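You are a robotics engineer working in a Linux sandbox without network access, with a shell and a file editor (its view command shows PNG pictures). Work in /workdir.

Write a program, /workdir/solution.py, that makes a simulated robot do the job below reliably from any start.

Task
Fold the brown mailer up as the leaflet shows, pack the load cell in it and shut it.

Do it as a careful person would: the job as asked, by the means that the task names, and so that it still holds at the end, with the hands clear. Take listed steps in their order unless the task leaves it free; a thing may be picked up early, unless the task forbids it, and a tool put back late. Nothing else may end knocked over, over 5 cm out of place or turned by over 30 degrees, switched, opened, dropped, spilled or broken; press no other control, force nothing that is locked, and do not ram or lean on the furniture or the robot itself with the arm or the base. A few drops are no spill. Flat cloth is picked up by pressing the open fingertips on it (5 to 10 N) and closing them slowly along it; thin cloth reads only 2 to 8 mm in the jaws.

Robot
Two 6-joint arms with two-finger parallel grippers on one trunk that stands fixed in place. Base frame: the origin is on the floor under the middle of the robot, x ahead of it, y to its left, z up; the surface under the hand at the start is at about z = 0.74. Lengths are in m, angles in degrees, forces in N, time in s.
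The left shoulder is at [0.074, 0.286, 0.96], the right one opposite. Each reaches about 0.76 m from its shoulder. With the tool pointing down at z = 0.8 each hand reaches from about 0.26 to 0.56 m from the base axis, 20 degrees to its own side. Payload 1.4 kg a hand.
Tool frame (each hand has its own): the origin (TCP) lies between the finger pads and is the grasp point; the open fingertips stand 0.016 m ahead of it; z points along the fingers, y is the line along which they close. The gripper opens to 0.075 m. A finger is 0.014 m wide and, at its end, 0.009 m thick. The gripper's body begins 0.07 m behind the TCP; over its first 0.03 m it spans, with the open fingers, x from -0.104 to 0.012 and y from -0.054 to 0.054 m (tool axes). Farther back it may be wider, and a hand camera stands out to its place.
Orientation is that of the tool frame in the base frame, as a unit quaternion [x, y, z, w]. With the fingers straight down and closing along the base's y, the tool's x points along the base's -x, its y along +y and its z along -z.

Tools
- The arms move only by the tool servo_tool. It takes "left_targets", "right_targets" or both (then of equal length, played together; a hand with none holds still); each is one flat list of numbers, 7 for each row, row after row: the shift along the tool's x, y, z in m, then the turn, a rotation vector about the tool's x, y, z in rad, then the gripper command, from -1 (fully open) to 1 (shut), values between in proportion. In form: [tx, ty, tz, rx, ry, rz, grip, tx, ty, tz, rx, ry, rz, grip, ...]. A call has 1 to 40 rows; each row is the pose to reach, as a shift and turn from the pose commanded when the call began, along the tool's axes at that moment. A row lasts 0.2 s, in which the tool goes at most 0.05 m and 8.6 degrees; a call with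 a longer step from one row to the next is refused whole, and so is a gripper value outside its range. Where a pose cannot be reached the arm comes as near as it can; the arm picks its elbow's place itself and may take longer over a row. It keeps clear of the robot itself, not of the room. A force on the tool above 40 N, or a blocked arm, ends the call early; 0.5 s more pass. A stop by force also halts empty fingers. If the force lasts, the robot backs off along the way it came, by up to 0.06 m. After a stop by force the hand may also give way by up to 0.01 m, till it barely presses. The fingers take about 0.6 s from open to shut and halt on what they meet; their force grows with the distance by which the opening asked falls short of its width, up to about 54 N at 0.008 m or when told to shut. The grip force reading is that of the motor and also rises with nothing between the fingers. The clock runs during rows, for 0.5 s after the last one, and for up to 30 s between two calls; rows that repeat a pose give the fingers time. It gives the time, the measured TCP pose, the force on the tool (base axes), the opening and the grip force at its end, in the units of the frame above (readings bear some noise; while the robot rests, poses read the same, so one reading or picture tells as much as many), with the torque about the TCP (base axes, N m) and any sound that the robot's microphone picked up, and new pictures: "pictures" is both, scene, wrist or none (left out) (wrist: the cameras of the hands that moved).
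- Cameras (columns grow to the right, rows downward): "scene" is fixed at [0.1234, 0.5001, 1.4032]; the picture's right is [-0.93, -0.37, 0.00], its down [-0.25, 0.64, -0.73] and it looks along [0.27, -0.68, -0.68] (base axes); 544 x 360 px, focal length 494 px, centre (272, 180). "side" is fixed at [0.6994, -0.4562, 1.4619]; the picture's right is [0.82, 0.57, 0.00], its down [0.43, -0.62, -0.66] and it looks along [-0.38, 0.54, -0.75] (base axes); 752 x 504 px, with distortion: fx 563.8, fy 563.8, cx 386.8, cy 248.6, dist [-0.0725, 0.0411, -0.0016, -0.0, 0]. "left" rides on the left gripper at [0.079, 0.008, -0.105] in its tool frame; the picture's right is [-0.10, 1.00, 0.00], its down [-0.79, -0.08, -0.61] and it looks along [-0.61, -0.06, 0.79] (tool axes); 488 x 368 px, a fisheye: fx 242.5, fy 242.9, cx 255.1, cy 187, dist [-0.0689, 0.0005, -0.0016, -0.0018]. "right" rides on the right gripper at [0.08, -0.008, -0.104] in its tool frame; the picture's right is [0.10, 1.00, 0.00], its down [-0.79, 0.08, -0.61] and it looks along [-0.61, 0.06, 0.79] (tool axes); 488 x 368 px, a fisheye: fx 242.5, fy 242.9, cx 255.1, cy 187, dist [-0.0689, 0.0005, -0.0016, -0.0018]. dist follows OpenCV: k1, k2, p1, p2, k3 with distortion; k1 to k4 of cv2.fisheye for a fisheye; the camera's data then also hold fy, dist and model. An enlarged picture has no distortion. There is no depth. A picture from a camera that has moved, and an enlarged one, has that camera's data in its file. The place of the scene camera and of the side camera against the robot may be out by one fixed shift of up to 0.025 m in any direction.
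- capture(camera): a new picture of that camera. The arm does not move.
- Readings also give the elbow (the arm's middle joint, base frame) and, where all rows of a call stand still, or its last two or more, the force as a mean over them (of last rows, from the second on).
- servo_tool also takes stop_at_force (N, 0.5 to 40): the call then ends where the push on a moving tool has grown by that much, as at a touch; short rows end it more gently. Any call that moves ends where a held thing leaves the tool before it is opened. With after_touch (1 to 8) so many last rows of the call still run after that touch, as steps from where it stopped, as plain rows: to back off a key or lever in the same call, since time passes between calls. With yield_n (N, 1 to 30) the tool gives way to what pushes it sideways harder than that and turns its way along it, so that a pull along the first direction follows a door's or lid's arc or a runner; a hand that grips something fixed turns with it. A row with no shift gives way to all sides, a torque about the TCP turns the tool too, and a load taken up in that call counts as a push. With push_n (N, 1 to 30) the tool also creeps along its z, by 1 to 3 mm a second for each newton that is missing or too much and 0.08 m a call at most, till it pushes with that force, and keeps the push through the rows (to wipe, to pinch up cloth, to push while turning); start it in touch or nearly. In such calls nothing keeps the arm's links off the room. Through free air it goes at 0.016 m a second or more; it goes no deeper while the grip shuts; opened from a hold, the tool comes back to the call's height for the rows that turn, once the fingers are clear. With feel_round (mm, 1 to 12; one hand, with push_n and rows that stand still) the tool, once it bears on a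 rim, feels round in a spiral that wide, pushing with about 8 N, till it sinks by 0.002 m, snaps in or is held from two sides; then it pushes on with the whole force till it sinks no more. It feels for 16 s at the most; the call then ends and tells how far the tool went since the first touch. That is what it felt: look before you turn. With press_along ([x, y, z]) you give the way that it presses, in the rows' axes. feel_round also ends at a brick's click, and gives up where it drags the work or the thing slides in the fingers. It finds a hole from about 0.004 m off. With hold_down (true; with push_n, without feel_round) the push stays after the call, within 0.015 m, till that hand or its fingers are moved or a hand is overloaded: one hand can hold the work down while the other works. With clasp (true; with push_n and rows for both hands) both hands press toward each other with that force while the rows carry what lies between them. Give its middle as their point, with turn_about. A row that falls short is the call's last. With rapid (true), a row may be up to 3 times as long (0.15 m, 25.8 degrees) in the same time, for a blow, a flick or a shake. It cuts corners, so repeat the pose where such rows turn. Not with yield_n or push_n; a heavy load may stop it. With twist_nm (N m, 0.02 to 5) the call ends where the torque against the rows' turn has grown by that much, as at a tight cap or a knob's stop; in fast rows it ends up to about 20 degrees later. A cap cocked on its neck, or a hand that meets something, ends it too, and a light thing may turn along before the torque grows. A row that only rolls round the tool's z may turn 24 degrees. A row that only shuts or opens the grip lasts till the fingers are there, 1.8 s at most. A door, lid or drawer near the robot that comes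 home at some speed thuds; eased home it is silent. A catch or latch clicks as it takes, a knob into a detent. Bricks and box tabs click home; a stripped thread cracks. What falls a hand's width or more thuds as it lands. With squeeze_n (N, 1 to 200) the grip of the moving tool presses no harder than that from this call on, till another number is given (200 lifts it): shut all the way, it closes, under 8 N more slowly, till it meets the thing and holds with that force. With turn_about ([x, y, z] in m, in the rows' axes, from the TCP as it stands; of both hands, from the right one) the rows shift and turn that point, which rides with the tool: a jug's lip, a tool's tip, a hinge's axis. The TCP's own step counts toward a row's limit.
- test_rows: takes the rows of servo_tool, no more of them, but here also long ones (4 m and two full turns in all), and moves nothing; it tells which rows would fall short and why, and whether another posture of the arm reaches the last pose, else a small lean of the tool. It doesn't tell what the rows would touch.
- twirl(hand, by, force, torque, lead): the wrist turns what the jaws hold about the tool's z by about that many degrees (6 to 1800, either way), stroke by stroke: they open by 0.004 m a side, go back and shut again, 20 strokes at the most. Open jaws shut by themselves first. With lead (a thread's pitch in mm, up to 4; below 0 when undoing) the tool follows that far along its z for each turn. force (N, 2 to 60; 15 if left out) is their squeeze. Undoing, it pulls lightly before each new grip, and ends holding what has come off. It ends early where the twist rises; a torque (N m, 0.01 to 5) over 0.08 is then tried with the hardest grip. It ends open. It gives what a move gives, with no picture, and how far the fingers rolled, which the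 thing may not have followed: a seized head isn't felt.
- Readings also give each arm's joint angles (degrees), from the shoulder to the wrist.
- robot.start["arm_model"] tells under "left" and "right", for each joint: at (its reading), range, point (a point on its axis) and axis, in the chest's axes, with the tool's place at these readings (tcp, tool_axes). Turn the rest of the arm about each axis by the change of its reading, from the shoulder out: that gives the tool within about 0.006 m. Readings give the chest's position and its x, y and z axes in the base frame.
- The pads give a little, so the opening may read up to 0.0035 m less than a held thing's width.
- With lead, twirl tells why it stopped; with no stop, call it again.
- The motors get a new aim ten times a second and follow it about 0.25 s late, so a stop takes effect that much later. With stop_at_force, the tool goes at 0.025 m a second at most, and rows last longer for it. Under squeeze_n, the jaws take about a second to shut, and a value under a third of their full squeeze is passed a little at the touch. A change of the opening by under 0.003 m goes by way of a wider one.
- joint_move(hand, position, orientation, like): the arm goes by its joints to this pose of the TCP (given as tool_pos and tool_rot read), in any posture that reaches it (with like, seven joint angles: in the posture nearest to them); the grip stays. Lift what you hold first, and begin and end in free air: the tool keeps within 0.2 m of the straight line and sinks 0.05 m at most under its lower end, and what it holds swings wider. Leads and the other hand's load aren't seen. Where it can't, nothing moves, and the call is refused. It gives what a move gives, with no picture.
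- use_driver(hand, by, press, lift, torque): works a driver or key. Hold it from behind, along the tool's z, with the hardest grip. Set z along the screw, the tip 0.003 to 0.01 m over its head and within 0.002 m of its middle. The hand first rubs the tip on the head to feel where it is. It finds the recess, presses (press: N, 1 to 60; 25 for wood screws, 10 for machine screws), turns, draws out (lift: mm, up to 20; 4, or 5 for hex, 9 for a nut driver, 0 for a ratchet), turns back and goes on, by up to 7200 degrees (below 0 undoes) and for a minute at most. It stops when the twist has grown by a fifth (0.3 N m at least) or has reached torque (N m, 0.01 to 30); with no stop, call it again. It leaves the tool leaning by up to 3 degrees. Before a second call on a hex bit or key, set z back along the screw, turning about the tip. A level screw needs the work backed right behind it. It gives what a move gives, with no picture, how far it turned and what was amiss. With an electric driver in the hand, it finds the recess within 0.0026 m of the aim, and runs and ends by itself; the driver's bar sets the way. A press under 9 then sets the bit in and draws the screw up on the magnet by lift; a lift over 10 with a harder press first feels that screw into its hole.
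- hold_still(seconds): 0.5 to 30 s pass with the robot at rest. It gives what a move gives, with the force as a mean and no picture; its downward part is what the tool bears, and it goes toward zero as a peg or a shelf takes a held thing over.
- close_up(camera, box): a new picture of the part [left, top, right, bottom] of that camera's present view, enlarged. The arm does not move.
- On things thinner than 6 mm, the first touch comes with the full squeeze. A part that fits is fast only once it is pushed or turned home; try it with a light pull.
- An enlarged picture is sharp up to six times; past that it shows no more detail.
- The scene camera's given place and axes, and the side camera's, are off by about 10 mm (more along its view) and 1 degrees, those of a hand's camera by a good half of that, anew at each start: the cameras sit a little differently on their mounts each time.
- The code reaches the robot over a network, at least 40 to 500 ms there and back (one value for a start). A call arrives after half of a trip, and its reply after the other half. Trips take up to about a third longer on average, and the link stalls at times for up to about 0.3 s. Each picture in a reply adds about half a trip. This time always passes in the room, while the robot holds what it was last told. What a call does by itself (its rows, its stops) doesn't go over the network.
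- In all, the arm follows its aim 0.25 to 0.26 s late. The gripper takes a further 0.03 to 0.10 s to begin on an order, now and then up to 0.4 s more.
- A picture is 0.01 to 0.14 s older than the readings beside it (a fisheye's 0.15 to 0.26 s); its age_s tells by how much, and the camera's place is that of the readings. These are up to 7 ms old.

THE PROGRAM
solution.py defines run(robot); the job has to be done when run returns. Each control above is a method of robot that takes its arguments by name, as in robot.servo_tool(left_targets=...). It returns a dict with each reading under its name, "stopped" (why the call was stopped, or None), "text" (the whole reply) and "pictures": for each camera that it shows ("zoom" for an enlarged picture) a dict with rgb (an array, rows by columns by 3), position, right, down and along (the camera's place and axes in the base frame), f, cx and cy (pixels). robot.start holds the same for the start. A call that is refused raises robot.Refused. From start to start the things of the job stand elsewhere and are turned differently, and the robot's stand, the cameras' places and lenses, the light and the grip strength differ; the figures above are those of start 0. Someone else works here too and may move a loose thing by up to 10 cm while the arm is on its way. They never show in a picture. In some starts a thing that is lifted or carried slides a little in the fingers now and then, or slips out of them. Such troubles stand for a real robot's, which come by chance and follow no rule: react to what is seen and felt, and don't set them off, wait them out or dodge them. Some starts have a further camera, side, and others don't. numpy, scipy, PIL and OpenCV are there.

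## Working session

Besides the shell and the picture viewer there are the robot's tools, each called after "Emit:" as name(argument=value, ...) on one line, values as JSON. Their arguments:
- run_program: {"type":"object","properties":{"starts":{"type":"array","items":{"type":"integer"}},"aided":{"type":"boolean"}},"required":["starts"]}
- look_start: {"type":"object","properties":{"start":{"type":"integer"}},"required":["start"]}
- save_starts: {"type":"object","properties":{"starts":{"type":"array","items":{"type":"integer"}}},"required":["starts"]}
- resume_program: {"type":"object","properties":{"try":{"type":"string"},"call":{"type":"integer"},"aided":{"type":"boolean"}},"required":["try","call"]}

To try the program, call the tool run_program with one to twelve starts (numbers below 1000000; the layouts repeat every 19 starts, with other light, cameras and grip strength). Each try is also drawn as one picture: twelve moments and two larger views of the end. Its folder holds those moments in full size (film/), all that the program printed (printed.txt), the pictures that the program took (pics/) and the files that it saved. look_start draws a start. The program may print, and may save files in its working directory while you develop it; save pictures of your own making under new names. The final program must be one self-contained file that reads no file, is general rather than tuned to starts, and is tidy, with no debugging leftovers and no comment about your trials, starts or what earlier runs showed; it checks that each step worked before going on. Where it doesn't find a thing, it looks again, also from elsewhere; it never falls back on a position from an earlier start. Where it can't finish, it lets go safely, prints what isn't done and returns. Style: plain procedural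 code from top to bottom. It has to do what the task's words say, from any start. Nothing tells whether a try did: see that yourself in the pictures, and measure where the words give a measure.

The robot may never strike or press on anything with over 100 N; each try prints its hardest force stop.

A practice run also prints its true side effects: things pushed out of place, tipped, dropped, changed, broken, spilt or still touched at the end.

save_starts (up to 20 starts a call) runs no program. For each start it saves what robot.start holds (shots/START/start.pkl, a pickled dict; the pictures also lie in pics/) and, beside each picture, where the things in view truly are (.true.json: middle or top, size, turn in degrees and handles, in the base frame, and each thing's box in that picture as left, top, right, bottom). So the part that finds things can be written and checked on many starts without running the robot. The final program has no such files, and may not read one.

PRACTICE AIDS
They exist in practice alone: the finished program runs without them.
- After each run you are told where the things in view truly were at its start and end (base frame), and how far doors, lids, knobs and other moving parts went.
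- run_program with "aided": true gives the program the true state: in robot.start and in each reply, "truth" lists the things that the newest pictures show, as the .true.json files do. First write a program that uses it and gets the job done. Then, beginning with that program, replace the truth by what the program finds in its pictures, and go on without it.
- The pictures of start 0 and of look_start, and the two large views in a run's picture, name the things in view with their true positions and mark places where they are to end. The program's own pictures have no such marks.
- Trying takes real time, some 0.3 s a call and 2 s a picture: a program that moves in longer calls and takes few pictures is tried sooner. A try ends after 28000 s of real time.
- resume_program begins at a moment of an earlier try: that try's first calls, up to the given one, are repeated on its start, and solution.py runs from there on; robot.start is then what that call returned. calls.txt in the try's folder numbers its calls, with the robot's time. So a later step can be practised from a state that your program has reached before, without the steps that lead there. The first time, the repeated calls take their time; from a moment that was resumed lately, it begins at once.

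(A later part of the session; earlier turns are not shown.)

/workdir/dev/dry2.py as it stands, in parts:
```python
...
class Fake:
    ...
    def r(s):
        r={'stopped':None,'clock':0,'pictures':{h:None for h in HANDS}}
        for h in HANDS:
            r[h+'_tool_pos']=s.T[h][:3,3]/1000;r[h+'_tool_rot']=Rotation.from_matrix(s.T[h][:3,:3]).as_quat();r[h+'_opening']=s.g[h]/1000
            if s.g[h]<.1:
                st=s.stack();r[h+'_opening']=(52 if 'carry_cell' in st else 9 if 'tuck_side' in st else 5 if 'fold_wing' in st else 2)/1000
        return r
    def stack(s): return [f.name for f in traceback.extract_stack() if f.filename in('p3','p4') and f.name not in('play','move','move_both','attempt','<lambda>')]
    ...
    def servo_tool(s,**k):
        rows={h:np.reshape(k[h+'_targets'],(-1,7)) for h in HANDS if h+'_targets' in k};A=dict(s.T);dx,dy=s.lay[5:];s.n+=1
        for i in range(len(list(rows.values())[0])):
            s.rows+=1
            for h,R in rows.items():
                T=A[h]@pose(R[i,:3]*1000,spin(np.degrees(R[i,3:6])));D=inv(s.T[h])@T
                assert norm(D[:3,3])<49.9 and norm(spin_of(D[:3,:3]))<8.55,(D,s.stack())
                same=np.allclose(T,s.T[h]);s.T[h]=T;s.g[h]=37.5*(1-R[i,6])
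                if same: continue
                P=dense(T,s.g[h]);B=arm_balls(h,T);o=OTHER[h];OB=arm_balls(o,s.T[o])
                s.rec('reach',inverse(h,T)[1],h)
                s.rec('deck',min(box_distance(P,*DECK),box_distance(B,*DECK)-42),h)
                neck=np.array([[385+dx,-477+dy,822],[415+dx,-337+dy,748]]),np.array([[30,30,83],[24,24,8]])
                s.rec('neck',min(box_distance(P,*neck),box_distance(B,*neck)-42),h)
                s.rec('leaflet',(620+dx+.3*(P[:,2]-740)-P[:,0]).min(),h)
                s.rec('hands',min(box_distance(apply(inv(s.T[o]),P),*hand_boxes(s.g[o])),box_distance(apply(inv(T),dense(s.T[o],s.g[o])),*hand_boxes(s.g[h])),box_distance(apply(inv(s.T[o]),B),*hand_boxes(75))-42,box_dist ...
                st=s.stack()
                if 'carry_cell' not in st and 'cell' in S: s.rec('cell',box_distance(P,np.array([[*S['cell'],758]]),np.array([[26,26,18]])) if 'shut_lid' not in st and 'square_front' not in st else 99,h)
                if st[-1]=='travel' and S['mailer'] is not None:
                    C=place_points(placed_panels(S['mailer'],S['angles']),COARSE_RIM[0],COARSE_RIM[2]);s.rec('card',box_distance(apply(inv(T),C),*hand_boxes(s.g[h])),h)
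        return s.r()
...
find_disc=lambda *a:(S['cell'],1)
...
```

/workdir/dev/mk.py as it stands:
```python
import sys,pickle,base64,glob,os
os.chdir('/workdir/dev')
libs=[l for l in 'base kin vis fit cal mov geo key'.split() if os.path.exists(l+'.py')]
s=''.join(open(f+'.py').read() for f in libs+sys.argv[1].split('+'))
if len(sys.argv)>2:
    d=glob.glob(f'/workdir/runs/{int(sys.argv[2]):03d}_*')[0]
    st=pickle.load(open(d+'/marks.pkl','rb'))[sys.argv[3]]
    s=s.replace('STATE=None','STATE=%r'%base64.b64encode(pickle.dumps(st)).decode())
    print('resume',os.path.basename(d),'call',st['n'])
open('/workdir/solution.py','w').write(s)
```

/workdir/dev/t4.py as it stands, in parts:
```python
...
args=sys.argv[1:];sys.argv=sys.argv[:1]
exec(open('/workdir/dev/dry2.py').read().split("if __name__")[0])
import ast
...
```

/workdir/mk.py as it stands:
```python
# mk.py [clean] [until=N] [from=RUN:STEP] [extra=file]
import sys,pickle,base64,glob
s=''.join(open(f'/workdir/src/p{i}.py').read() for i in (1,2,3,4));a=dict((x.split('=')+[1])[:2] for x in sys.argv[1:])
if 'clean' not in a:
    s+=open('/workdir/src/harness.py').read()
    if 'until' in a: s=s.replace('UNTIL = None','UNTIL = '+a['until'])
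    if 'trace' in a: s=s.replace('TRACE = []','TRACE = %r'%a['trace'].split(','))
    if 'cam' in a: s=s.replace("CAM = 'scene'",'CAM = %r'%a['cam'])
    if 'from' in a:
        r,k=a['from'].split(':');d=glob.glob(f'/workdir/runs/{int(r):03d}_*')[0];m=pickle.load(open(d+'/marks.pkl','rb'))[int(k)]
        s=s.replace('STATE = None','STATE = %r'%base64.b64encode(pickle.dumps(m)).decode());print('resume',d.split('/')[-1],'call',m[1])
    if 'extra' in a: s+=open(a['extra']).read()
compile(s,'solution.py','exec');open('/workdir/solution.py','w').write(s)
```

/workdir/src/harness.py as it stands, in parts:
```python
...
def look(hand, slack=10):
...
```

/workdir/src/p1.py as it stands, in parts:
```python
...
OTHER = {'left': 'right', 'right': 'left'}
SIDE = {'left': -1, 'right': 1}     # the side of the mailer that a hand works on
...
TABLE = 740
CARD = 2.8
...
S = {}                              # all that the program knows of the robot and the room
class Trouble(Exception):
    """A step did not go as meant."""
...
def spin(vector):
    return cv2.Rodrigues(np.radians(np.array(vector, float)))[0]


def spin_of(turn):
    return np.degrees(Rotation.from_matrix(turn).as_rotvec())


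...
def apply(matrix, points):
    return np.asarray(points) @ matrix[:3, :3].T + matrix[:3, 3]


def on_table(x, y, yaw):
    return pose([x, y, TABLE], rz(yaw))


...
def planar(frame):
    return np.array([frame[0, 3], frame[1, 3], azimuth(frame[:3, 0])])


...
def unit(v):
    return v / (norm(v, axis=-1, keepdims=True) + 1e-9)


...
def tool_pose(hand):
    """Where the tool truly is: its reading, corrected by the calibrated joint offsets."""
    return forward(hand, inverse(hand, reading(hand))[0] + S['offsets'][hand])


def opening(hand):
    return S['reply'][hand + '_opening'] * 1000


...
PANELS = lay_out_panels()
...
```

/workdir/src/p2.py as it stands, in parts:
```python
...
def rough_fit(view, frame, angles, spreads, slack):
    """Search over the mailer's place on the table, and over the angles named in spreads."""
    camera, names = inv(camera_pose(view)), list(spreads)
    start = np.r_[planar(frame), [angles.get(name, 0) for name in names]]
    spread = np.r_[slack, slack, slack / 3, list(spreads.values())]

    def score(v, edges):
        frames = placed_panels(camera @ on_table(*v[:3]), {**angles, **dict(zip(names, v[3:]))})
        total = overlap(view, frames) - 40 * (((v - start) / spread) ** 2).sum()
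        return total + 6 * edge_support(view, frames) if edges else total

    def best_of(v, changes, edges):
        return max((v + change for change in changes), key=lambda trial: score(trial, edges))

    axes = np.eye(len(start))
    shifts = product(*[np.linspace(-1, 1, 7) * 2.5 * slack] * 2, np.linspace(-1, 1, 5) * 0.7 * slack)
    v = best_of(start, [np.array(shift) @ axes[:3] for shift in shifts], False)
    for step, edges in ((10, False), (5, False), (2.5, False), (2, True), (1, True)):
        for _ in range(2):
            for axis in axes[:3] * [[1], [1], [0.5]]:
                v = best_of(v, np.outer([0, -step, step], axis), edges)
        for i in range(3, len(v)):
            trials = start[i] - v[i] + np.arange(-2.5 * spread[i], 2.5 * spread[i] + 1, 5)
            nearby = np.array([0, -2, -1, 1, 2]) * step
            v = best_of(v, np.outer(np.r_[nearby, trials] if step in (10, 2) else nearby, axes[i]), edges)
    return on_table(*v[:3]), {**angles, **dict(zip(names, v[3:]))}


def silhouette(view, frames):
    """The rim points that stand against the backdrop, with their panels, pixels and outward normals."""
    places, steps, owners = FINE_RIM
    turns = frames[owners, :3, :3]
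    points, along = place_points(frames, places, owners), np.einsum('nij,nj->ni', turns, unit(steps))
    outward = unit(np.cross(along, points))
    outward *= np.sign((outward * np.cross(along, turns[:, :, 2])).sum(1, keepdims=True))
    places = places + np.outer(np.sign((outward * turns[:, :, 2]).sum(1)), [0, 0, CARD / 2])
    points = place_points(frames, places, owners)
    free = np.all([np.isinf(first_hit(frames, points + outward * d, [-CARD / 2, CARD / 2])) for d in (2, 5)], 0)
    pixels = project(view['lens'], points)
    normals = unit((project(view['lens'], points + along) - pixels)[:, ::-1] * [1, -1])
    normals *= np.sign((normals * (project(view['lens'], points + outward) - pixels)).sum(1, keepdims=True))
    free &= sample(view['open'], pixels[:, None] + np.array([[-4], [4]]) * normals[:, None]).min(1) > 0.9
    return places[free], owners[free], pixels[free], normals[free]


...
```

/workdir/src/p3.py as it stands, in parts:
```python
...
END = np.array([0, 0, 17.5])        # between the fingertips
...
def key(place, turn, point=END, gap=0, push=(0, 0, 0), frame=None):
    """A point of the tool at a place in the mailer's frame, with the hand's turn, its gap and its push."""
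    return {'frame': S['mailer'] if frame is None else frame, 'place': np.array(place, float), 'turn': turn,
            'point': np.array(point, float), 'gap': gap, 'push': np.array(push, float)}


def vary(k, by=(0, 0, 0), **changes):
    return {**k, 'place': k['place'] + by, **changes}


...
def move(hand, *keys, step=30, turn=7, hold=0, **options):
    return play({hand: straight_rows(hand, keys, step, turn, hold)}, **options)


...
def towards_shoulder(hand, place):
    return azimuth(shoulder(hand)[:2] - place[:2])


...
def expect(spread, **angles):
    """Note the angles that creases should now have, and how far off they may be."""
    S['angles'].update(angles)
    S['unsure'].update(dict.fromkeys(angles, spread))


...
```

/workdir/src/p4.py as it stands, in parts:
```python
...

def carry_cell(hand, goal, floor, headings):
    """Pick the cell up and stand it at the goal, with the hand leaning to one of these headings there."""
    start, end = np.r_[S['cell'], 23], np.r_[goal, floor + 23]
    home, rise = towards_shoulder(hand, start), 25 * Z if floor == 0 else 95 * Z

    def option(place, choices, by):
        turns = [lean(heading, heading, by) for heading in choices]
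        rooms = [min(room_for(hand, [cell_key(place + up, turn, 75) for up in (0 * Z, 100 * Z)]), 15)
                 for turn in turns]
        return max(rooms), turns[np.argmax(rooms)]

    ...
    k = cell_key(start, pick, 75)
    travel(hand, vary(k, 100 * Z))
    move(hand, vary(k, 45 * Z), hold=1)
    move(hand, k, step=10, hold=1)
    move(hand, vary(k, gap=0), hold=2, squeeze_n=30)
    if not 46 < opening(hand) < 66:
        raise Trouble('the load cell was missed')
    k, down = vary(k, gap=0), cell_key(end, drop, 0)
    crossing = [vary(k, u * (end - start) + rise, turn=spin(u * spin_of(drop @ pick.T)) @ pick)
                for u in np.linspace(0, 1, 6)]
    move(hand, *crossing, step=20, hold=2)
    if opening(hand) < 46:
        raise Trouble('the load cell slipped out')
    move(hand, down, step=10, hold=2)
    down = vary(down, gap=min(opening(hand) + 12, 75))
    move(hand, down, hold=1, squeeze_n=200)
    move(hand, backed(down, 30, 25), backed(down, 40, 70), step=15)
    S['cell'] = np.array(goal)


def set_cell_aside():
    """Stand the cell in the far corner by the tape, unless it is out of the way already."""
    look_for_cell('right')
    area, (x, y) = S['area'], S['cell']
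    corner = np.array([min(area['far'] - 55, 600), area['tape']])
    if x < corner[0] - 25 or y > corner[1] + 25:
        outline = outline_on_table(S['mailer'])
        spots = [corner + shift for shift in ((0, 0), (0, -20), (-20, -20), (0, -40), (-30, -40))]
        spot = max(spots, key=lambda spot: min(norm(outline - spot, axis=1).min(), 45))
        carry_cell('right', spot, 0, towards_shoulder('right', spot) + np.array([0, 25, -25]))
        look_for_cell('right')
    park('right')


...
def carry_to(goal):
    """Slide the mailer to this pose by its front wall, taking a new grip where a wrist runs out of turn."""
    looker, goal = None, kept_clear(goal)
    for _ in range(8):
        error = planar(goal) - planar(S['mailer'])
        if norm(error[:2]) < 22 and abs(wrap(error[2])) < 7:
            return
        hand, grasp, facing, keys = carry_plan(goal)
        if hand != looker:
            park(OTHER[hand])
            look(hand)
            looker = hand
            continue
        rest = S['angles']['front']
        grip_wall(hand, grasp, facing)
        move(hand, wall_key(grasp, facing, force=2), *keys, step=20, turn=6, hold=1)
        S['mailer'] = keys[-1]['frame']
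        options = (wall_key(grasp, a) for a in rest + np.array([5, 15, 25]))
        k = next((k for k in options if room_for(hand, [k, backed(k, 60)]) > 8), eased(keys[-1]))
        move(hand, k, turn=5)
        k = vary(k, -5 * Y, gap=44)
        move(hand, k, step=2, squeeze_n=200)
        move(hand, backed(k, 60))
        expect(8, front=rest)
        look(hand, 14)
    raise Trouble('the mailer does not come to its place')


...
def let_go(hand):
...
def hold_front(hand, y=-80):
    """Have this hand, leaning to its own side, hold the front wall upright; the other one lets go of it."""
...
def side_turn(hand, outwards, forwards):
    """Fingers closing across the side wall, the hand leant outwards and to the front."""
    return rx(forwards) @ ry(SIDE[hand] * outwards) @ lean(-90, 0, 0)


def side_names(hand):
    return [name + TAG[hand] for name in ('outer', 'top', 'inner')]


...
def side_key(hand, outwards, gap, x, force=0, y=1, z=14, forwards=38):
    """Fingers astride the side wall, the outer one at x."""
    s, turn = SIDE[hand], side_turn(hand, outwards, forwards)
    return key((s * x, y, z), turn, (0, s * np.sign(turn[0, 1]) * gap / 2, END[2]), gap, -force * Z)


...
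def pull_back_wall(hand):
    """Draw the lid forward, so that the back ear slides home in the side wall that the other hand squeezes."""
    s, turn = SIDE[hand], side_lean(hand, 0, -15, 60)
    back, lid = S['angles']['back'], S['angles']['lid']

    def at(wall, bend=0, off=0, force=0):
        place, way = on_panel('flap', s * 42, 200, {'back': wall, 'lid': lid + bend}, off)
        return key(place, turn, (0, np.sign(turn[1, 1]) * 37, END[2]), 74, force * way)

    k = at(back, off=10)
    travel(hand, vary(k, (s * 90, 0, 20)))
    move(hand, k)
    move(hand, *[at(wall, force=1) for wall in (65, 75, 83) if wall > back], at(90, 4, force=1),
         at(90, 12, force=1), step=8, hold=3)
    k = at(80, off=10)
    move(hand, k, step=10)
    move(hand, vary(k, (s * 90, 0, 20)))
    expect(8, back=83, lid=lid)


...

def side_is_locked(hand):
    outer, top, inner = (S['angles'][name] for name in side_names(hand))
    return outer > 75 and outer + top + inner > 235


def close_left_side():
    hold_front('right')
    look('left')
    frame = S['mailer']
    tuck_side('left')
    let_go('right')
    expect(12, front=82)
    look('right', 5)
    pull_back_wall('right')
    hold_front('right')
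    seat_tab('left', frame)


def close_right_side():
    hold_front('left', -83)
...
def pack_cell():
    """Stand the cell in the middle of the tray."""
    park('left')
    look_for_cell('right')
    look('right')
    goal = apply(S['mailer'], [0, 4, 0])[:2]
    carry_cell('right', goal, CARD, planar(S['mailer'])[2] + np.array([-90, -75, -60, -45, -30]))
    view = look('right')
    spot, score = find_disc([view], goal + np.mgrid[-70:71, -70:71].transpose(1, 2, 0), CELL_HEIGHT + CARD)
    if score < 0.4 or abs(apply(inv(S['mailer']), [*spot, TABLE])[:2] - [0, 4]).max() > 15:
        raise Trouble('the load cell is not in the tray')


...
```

View /workdir/pics/a.png

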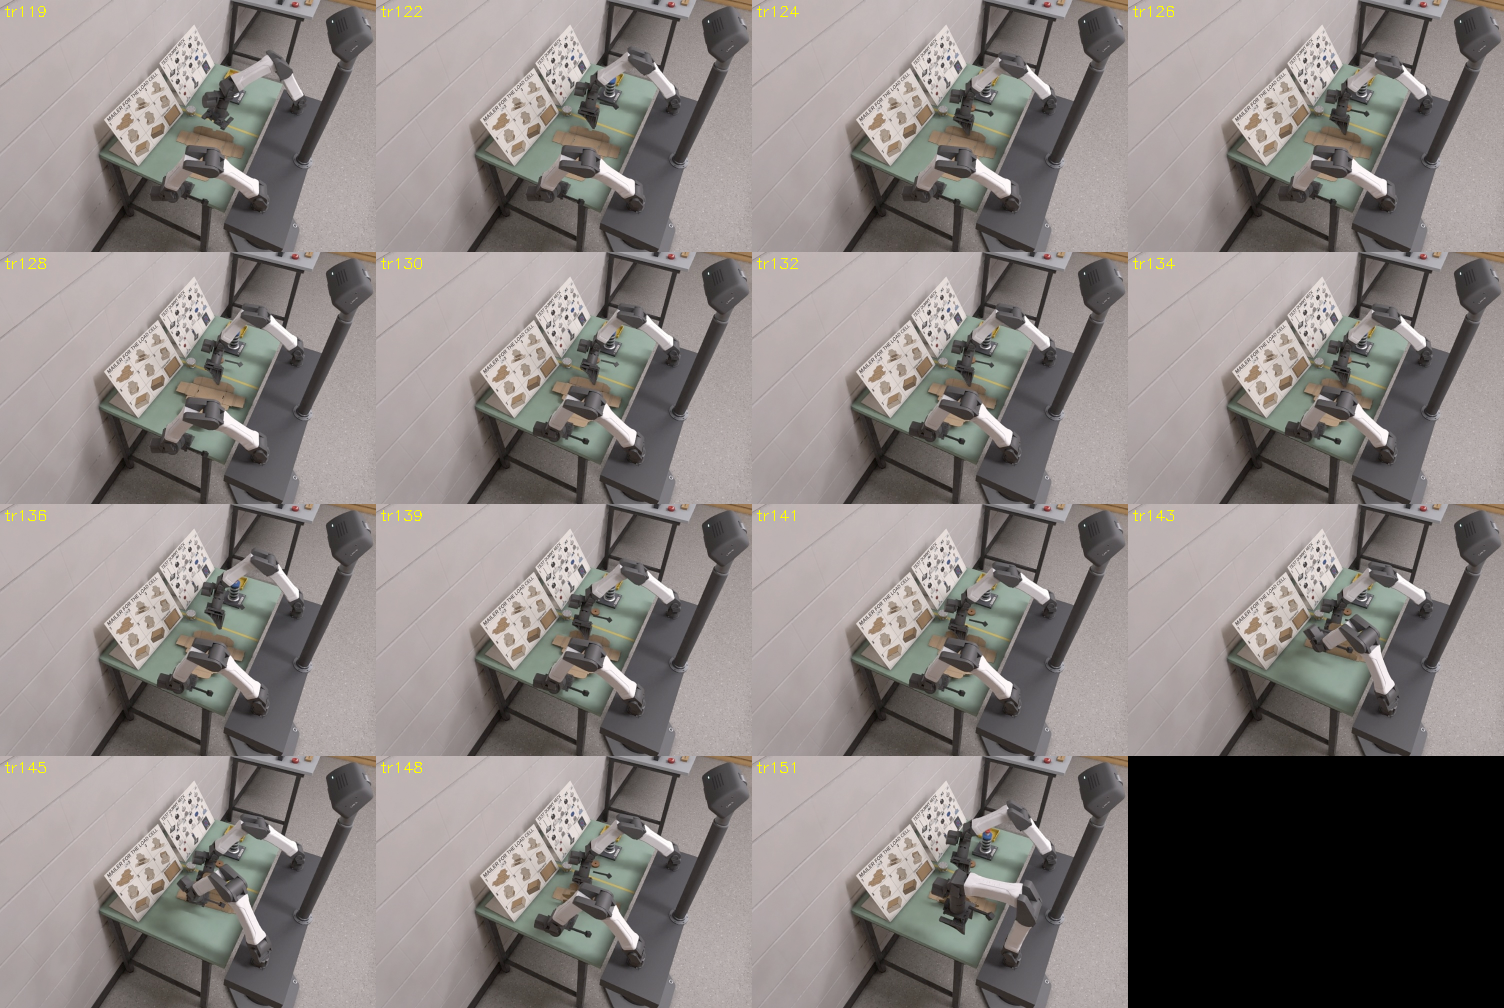

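```bash
cd /workdir; python3 - <<'E'
s=open('src/p2.py').read()
old=s[s.index("    axes = np.eye(len(start))\n"):s.index("def silhouette")]
new='''    axes = np.eye(len(start))
    bends = dict(zip(names, axes[3:]))
    shears = [(bends[PANELS[name][0]] - bends[name], spreads[name]) for name in names if PANELS[name][0] in names]
    shifts = product(*[np.linspace(-1, 1, 7) * 2.5 * slack] * 2, np.linspace(-1, 1, 5) * 0.7 * slack)
    v = best_of(start, [np.array(shift) @ axes[:3] for shift in shifts], False)
    for step, edges in ((10, False), (5, False), (2.5, False), (2, True), (1, True)):
        for _ in range(2):
            for axis in axes[:3] * [[1], [1], [0.5]]:
                v = best_of(v, np.outer([0, -step, step], axis), edges)
        for axis, width in list(zip(axes[3:], spread[3:])) + shears:
            nearby = np.array([0, -2, -1, 1, 2]) * step
            trials = (start - v) @ unit(axis) / norm(axis) + np.arange(-2.5 * width, 2.5 * width + 1, 5)
            v = best_of(v, np.outer(np.r_[nearby, trials] if step in (10, 2) else nearby, axis), edges)
    return on_table(*v[:3]), {**angles, **dict(zip(names, v[3:]))}


'''
s=s.replace(old,new)
open('src/p2.py','w').write(s)

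s=open('src/p4.py').read()
s=s.replace("        expect(8, front=rest)\n","        expect(8, front=max(rest, 53))\n")
old=s[s.index("def carry_cell("):s.index("    def option(place")]
new='''def carry_cell(hand, route, headings):
    """Pick the cell up and take it along these places of its foot; at the last, the hand leans to one of the headings."""
    start, *route = np.array([[*S['cell'], 0], *route]) + 23 * Z
    end, home = route[-1], towards_shoulder(hand, start)

'''
s=s.replace(old,new)
old=s[s.index("    crossing = [vary(k"):s.index("    if opening(hand) < 46:")]
new='''    crossing = [vary(k, u * (route[0] - start) + (1 - u) * 20 * Z, turn=spin(u * spin_of(drop @ pick.T)) @ pick)
                for u in np.linspace(0, 1, 6)]
    move(hand, *crossing, *[vary(down, place=place) for place in route[1:-1]], step=20, hold=2)
'''
s=s.replace(old,new)
s=s.replace("    S['cell'] = np.array(goal)\n","    S['cell'] = end[:2]\n")
s=s.replace("carry_cell('right', spot, 0, towards","carry_cell('right', [(*spot, 20), (*spot, 0)], towards")
s=s.replace("""    goal = apply(S['mailer'], [0, 4, 0])[:2]
    carry_cell('right', goal, CARD, planar(S['mailer'])[2] + np.array([-90, -75, -60, -45, -30]))
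""","""    route = apply(S['mailer'], [(165, -10, 20), (135, -10, 68), (0, -2, 68), (0, 4, 55), (0, 4, CARD)]) - TABLE * Z
    carry_cell('right', route, planar(S['mailer'])[2] + np.array([-90, -75, -60, -45, -30]))
""").replace("find_disc([view], goal + np","find_disc([view], S['cell'] + np")

old=s[s.index("    expect(8, back=83, lid=lid)"):s.index("def side_is_locked")]
new='''    expect(16, back=80, lid=lid)
    look(hand, 5)


def seat_tab(hand, frame):
    """Rock the squeezed wall inwards till its tab clicks into the base, then take the fingers off it."""
    s = SIDE[hand]
    place = apply(inv(frame) @ tool_pose(hand), END) * [0, 1, 1] + s * 69.7 * X

    def rocked(by, force):
        return key(place, side_turn(hand, -by, 38), END, 0, -force * Z, frame)

    clicked = 'heard' in move(hand, rocked(0, 5), step=10, hold=1, squeeze_n=12)
    for by in (7, 10, 13, 16):
        clicked = clicked or 'heard' in move(hand, rocked(by, 5), turn=2, hold=2)
    move(hand, rocked(0, 3), turn=3, hold=1)
    if clicked:
        let_go(OTHER[hand])
    k = vary(side_key(hand, 0, 26 if clicked else 50, 82.7), frame=frame)
    move(hand, rocked(0, 0), hold=1)
    move(hand, k, squeeze_n=200)
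    move(hand, vary(k, (0, -10, 50)), step=15)
    move(hand, vary(k, (s * 40, -30, 110)))
    expect(6, front=88)
    expect(5 if clicked else 25, **dict(zip(side_names(hand), (90, 82, 97) if clicked else (60, 45, 70))))
    look(hand)
    if not side_is_locked(hand):
        raise Trouble(f'the {hand} inner wall did not lock')


'''
s=s.replace(old,new)
old=s[s.index("    expect(12, front=82)"):s.index("    seat_tab('left', frame)")]
new='''    expect(12, front=82)
    look('right', 5)
    for gap in (0, 11, 14):
        if S['angles']['back'] < 78:
            move('left', vary(side_key('left', 0, gap, 69.7 + gap / 2), frame=frame))
            pull_back_wall('right')
    hold_front('right')
'''
s=s.replace(old,new)
open('src/p4.py','w').write(s)
s=open('dev/dry2.py').read()
s=s.replace("if st[-1]=='travel' and S['mailer'] is not None:","if (st[-1]=='travel' or st[-1]=='carry_cell' and T[2,3]>790) and S['mailer'] is not None:")
open('dev/dry2.py','w').write(s)
E
python3 dev/dry2.py 5 0 & python3 dev/dry2.py 10 7; wait
```

```text
5 [415. 210. -89.] 203 calls 1551 rows 28s wedgel lev lev lev lev gripl0/66 gripr0/64 gripl0/86 
   FAIL roll the left side wall over: the left inner wall did not lock close_left_side:545/seat_tab:524
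     hands=-15(r:fold_ears/hold_front:[301]) l:fold_ear:384~6 l:lift_side:435~8
10 [415. 110. -89.] 196 calls 1442 rows 28s cell wedgel lev lev gripl0/64 gripr0/62 gripl0/94 
   FAIL roll the left side wall over: the left inner wall did not lock close_left_side:545/seat_tab:524
     hands=-7(r:hold_front/grip_wall/travel:[214])
0 [415.  40. -89.] 205 calls 1561 rows 40s cell slide wedger lev lev gripl0/71 gripr0/61 gripl-25/83 
   FAIL roll the left side wall over: the left inner wall did not lock close_left_side:545/seat_tab:524
     deck=-1(l:raise_back_wall/carry_to/grip_wall:[215]) hands=-14(l:close_left_side/seat_tab:[511])
7 [415. 160. -89.] 213 calls 1591 rows 40s cell slide wedgel lev lev lev gripl0/64 gripr0/62 gripl0/94 
   FAIL roll the left side wall over: the left inner wall did not lock close_left_side:545/seat_tab:524
     deck=-6(l:raise_back_wall/carry_to/grip_wall:[215]) neck=10(r:raise_right_side/lift_side:[436]) hands=-9(r:fold_ears/hold_front:[301])
```

```bash
cd /workdir; sed -i "s/^        return r$/        if 'seat_tab' in s.stack(): r['heard']='click'\n        return r/" dev/dry2.py; python3 dev/dry2.py 5  & python3 dev/dry2.py 10; wait; python3 mk.py
```

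```text
10 [415. 110. -89.] 300 calls 2146 rows 33s cell wedgel lev lev gripl0/64 gripr0/62 gripl0/94 cell
     hands=-7(r:hold_front/grip_wall/travel:[214]) card=7(r:pack_cell/carry_cell:[58])
5 [415. 210. -89.] 307 calls 2271 rows 33s wedgel lev lev lev lev gripl0/66 gripr0/64 gripl0/86 cell
     neck=9(r:pack_cell/carry_cell:[51]) hands=-28(r:pack_cell/carry_cell:[64]) card=12(r:pack_cell/carry_cell:[64]) l:fold_ear:384~6 l:lift_side:435~8 l:fold_wings:660~10 l:fold_wings:661~4 l:fold_wings:669~12 l:fold_wing:609~12 l:fold_wing:610~6 l:leave_wing:629~8 l:fold_flap:685~6
```

```bash
cd /workdir; python3 mk.py; ls -la solution.py; ls runs | tail -3
```

```text
-rw-r--r-- 1 agent agent 83320 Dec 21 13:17 solution.py
064_start10
065_start10
066_start10
```

Emit:
run_program(starts=[10,12,7], aided=true)

```text
start 10: the program ran to its end; ended at 632 s after 259 calls; force stops 0; side effects: none; picture: runs/067_start10/film.png
truly, at the start (base frame, m): brown mailer middle [0.4, 0.043, 0.741], turned -73.0 degrees; load cell middle [0.547, -0.141, 0.758], turned 27.0 degrees; brown mailer inside top [0.404, 0.044, 0.743], turned -73.0 degrees; brown mailer left front ear middle [0.31, 0.108, 0.741], turned to -0.0 degrees (shut 90.0, open 0.0); red cable nut middle [0.435, -0.377, 0.897], turned -90.0 degrees; brown mailer left outer wall middle [0.371, 0.137, 0.741], turned to -0.0 degrees (shut 90.0, open 0.0); cable bushing middle [0.435, -0.377, 0.881], turned -90.0 degrees; brown mailer left wall top middle [0.363, 0.163, 0.741], turned to -0.0 degrees (shut 90.0, open 0.0); brown mailer front wall middle [0.335, 0.023, 0.741], turned to 0.0 degrees (shut 90.0, open 0.0); blue head plate middle [0.435, -0.377, 0.869], turned -90.0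 degrees; brown mailer left inner wall middle [0.355, 0.189, 0.741], turned to -0.0 degrees (shut 90.0, open 0.0); rubber middle [0.435, -0.377, 0.855], turned -90.0 degrees; neck disc middle [0.435, -0.377, 0.842], turned -90.0 degrees; brown mailer left back ear middle [0.438, 0.148, 0.741], turned to 0.0 degrees (shut 90.0, open 0.0); rubber middle [0.435, -0.377, 0.83], turned -90.0 degrees; brown mailer back wall middle [0.466, 0.064, 0.741], turned to -0.0 degrees (shut 90.0, open 0.0)
truly, at the end (base frame, m): brown mailer middle [0.45, 0.131, 0.741], turned -81.0 degrees; load cell middle [0.595, -0.133, 0.758], turned 27.0 degrees; brown mailer inside top [0.454, 0.132, 0.743], turned -81.0 degrees; red cable nut middle [0.435, -0.377, 0.897], turned -90.0 degrees; cable bushing middle [0.435, -0.377, 0.881], turned -90.0 degrees; blue head plate middle [0.435, -0.377, 0.869], turned -90.0 degrees; rubber middle [0.435, -0.377, 0.855], turned -90.0 degrees; neck disc middle [0.435, -0.377, 0.842], turned -90.0 degrees; rubber middle [0.435, -0.377, 0.83], turned -90.0 degrees; neck disc middle [0.435, -0.377, 0.817], turned -90.0 degrees; rubber middle [0.435, -0.377, 0.805], turned -90.0 degrees; neck disc middle [0.435, -0.377, 0.792], turned -90.0 degrees; rubber middle [0.435, -0.377, 0.78], turned -90.0 degrees; brown mailer left inner wall middle [0.433, 0.24, 0.779], turned to 60.9 degrees (shut 90.0, open 0.0); brown mailer left front ear middle [0.397, 0.198, 0.771], turned to 78.7 degrees (shut 90.0, open 0.0); brown mailer left wall top middle [0.431, 0.252, 0.757], turned to 49.7 degrees (shut 90.0, open 0.0)
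truly, parts that move: brown mailer left front ear turns from 90 (shut) to 0 (open) degrees: -0 at the start, -0 to 145.2 on the way, 78.7 at the end; brown mailer left outer wall turns from 90 (shut) to 0 (open) degrees: -0 at the start, -0 to 90.6 on the way, 14.6 at the end; brown mailer left wall top turns from 90 (shut) to 0 (open) degrees: -0 at the start, -0 to 97.4 on the way, 49.7 at the end; brown mailer front wall turns from 90 (shut) to 0 (open) degrees: 0 at the start, 0 to 109.9 on the way, 54.4 at the end; brown mailer left inner wall turns from 90 (shut) to 0 (open) degrees: -0 at the start, -0 to 109.9 on the way, 60.9 at the end; brown mailer left back ear turns from 90 (shut) to 0 (open) degrees: 0 at the start, 0 to 153.8 on the way, 81.5 at the end; brown mailer back wall turns from 90 (shut) to 0 (open) degrees: -0 at the start, -0.1 to 127.9 on the way, 63.4 at the end; brown mailer left lid wing turns from 90 (shut) to 0 (open) degrees: 0 at the start, 0 to 0.3 on the way, 0.2 at the end

start 12: the program ran to its end; ended at 607 s after 239 calls; force stops 0; side effects: none; picture: runs/067_start12/film.png
truly, at the start (base frame, m): brown mailer middle [0.39, 0.06, 0.741], turned -1.0 degrees; load cell middle [0.379, -0.176, 0.758], turned -19.0 degrees; brown mailer inside top [0.39, 0.064, 0.743], turned -1.0 degrees; brown mailer left back ear middle [0.303, 0.128, 0.741], turned to 0.0 degrees (shut 90.0, open 0.0); brown mailer left outer wall middle [0.292, 0.061, 0.741], turned to -0.0 degrees (shut 90.0, open 0.0); brown mailer left wall top middle [0.265, 0.062, 0.741], turned to -0.0 degrees (shut 90.0, open 0.0); brown mailer back wall middle [0.391, 0.128, 0.741], turned to -0.0 degrees (shut 90.0, open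 0.0); brown mailer left inner wall middle [0.238, 0.062, 0.741], turned to -0.0 degrees (shut 90.0, open 0.0); brown mailer left lid wing middle [0.313, 0.197, 0.741], turned to 0.0 degrees (shut 90.0, open 0.0); brown mailer left front ear middle [0.301, -0.006, 0.741], turned to -0.0 degrees (shut 90.0, open 0.0); brown mailer lid middle [0.393, 0.195, 0.741], turned to -0.0 degrees (shut 90.0, open 0.0); brown mailer front wall middle [0.389, -0.008, 0.741], turned to 0.0 degrees (shut 90.0, open 0.0); brown mailer right back ear middle [0.48, 0.125, 0.741], turned to 0.0 degrees (shut 90.0, open 0.0); cracked rubber middle [0.515, -0.287, 0.748], turned -90.0 degrees; brown mailer tuck flap middle [0.394, 0.258, 0.741], turned to -0.0 degrees (shut 90.0, open 0.0); brown mailer right front ear middle [0.478, -0.008, 0.741], turned to -0.0 degrees (shut 90.0, open 0.0)
truly, at the end (base frame, m): brown mailer middle [0.462, 0.101, 0.742], turned -75.0 degrees; load cell middle [0.597, -0.182, 0.758], turned -27.0 degrees; brown mailer inside top [0.465, 0.102, 0.743], turned -75.0 degrees; red cable nut middle [0.485, -0.427, 0.897], turned -90.0 degrees; cable bushing middle [0.485, -0.427, 0.881], turned -90.0 degrees; blue head plate middle [0.485, -0.427, 0.869], turned -90.0 degrees; rubber middle [0.485, -0.427, 0.855], turned -90.0 degrees; neck disc middle [0.485, -0.427, 0.842], turned -90.0 degrees; brown mailer left front ear middle [0.401, 0.16, 0.771], turned to 81.0 degrees (shut 90.0, open 0.0); rubber middle [0.485, -0.427, 0.83], turned -90.0 degrees; brown mailer left inner wall middle [0.422, 0.248, 0.742], turned to 0.2 degrees (shut 90.0, open 0.0); neck disc middle [0.485, -0.427, 0.817], turned -90.0 degrees; brown mailer left wall top middle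 [0.429, 0.222, 0.742], turned to 0.3 degrees (shut 90.0, open 0.0); brown mailer left lid wing middle [0.519, 0.198, 0.826], turned to -0.9 degrees (shut 90.0, open 0.0); rubber middle [0.485, -0.427, 0.805], turned -90.0 degrees; brown mailer left outer wall middle [0.436, 0.195, 0.741], turned to -0.0 degrees (shut 90.0, open 0.0)
truly, parts that move: brown mailer left back ear turns from 90 (shut) to 0 (open) degrees: 0 at the start, 0 to 156.5 on the way, 84.7 at the end; brown mailer left outer wall turns from 90 (shut) to 0 (open) degrees: -0 at the start, -0.4 to 6.5 on the way, -0 at the end; brown mailer left wall top turns from 90 (shut) to 0 (open) degrees: -0 at the start, -0.1 to 0.3 on the way, 0.3 at the end; brown mailer back wall turns from 90 (shut) to 0 (open) degrees: -0 at the start, -0 to 129.4 on the way, 66.8 at the end; brown mailer left inner wall turns from 90 (shut) to 0 (open) degrees: -0 at the start, -0 to 0.3 on the way, 0.2 at the end; brown mailer left lid wing turns from 90 (shut) to 0 (open) degrees: 0 at the start, -0.9 to 0.2 on the way, -0.9 at the end; brown mailer left front ear turns from 90 (shut) to 0 (open) degrees: -0 at the start, -0 to 150.4 on the way, 81 at the end; brown mailer lid turns from 90 (shut) to 0 (open) degrees: -0 at the start, -3.7 to 9.4 on the way, -0.4 at the end

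start 7: the program ran to its end; ended at 1286 s after 506 calls; force stops 1, the hardest at 40 N; side effects: none; picture: runs/067_start7/film.png
truly, at the start (base frame, m): brown mailer middle [0.331, 0.088, 0.741], turned -96.0 degrees; load cell middle [0.33, -0.127, 0.758], turned 154.0 degrees; brown mailer inside top [0.335, 0.087, 0.743], turned -96.0 degrees; brown mailer right inner wall middle [0.315, -0.064, 0.741], turned to -0.0 degrees (shut 90.0, open 0.0); brown mailer left wall top middle [0.344, 0.213, 0.741], turned to -0.0 degrees (shut 90.0, open 0.0); brown mailer left outer wall middle [0.341, 0.185, 0.741], turned to -0.0 degrees (shut 90.0, open 0.0); brown mailer left inner wall middle [0.347, 0.24, 0.741], turned to -0.0 degrees (shut 90.0, open 0.0); brown mailer right wall top middle [0.318, -0.038, 0.741], turned to -0.0 degrees (shut 90.0, open 0.0); brown mailer left front ear middle [0.274, 0.183, 0.741], turned to -0.0 degrees (shut 90.0, open 0.0); brown mailer right outer wall middle [0.321, -0.01, 0.741], turned to -0.0 degrees (shut 90.0, open 0.0); brown mailer left back ear middle [0.407, 0.169, 0.741], turned to 0.0 degrees (shut 90.0, open 0.0); brown mailer right back ear middle [0.388, -0.007, 0.741], turned to 0.0 degrees (shut 90.0, open 0.0); brown mailer right front ear middle [0.255, 0.007, 0.741], turned to -0.0 degrees (shut 90.0, open 0.0); cracked rubber middle [0.415, -0.187, 0.748], turned -90.0 degrees; brown mailer front wall middle [0.263, 0.095, 0.741], turned to 0.0 degrees (shut 90.0, open 0.0); brown mailer back wall middle [0.399, 0.08, 0.741], turned to -0.0 degrees (shut 90.0, open 0.0)
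truly, at the end (base frame, m): brown mailer middle [0.408, 0.165, 0.741], turned -93.0 degrees; load cell middle [0.535, -0.09, 0.758], turned -141.0 degrees; brown mailer inside top [0.412, 0.165, 0.743], turned -93.0 degrees; red cable nut middle [0.385, -0.327, 0.897], turned -90.0 degrees; cable bushing middle [0.385, -0.327, 0.881], turned -90.0 degrees; blue head plate middle [0.385, -0.327, 0.869], turned -90.0 degrees; rubber middle [0.385, -0.327, 0.855], turned -90.0 degrees; neck disc middle [0.385, -0.327, 0.842], turned -90.0 degrees; rubber middle [0.385, -0.327, 0.83], turned -90.0 degrees; neck disc middle [0.385, -0.327, 0.817], turned -90.0 degrees; neck disc middle [0.385, -0.327, 0.792], turned -90.0 degrees; brown mailer tuck flap middle [0.471, 0.162, 0.894], turned to 1.4 degrees (shut 90.0, open 0.0); brown mailer left wall top middle [0.411, 0.236, 0.791], turned to 82.5 degrees (shut 90.0, open 0.0); brown mailer left lid wing middle [0.472, 0.242, 0.831], turned to 0.5 degrees (shut 90.0, open 0.0); brown mailer left front ear middle [0.385, 0.237, 0.765], turned to 89.3 degrees (shut 90.0, open 0.0); brown mailer left outer wall middle [0.411, 0.239, 0.766], turned to 89.4 degrees (shut 90.0, open 0.0)
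truly, parts that move: brown mailer right inner wall turns from 90 (shut) to 0 (open) degrees: -0 at the start, -0 to 8.7 on the way, 0.9 at the end; brown mailer left wall top turns from 90 (shut) to 0 (open) degrees: -0 at the start, -0 to 97.3 on the way, 82.5 at the end; brown mailer left outer wall turns from 90 (shut) to 0 (open) degrees: -0 at the start, -0 to 90.5 on the way, 89.4 at the end; brown mailer left inner wall turns from 90 (shut) to 0 (open) degrees: -0 at the start, -0 to 100.1 on the way, 96.6 at the end; brown mailer right wall top turns from 90 (shut) to 0 (open) degrees: -0 at the start, -0 to 10.6 on the way, 0.9 at the end; brown mailer left front ear turns from 90 (shut) to 0 (open) degrees: -0 at the start, -0 to 147.9 on the way, 89.3 at the end; brown mailer right outer wall turns from 90 (shut) to 0 (open) degrees: -0 at the start, -0.2 to 90.5 on the way, 40.5 at the end; brown mailer left back ear turns from 90 (shut) to 0 (open) degrees: 0 at the start, 0 to 152.3 on the way, 89.1 at the end
```

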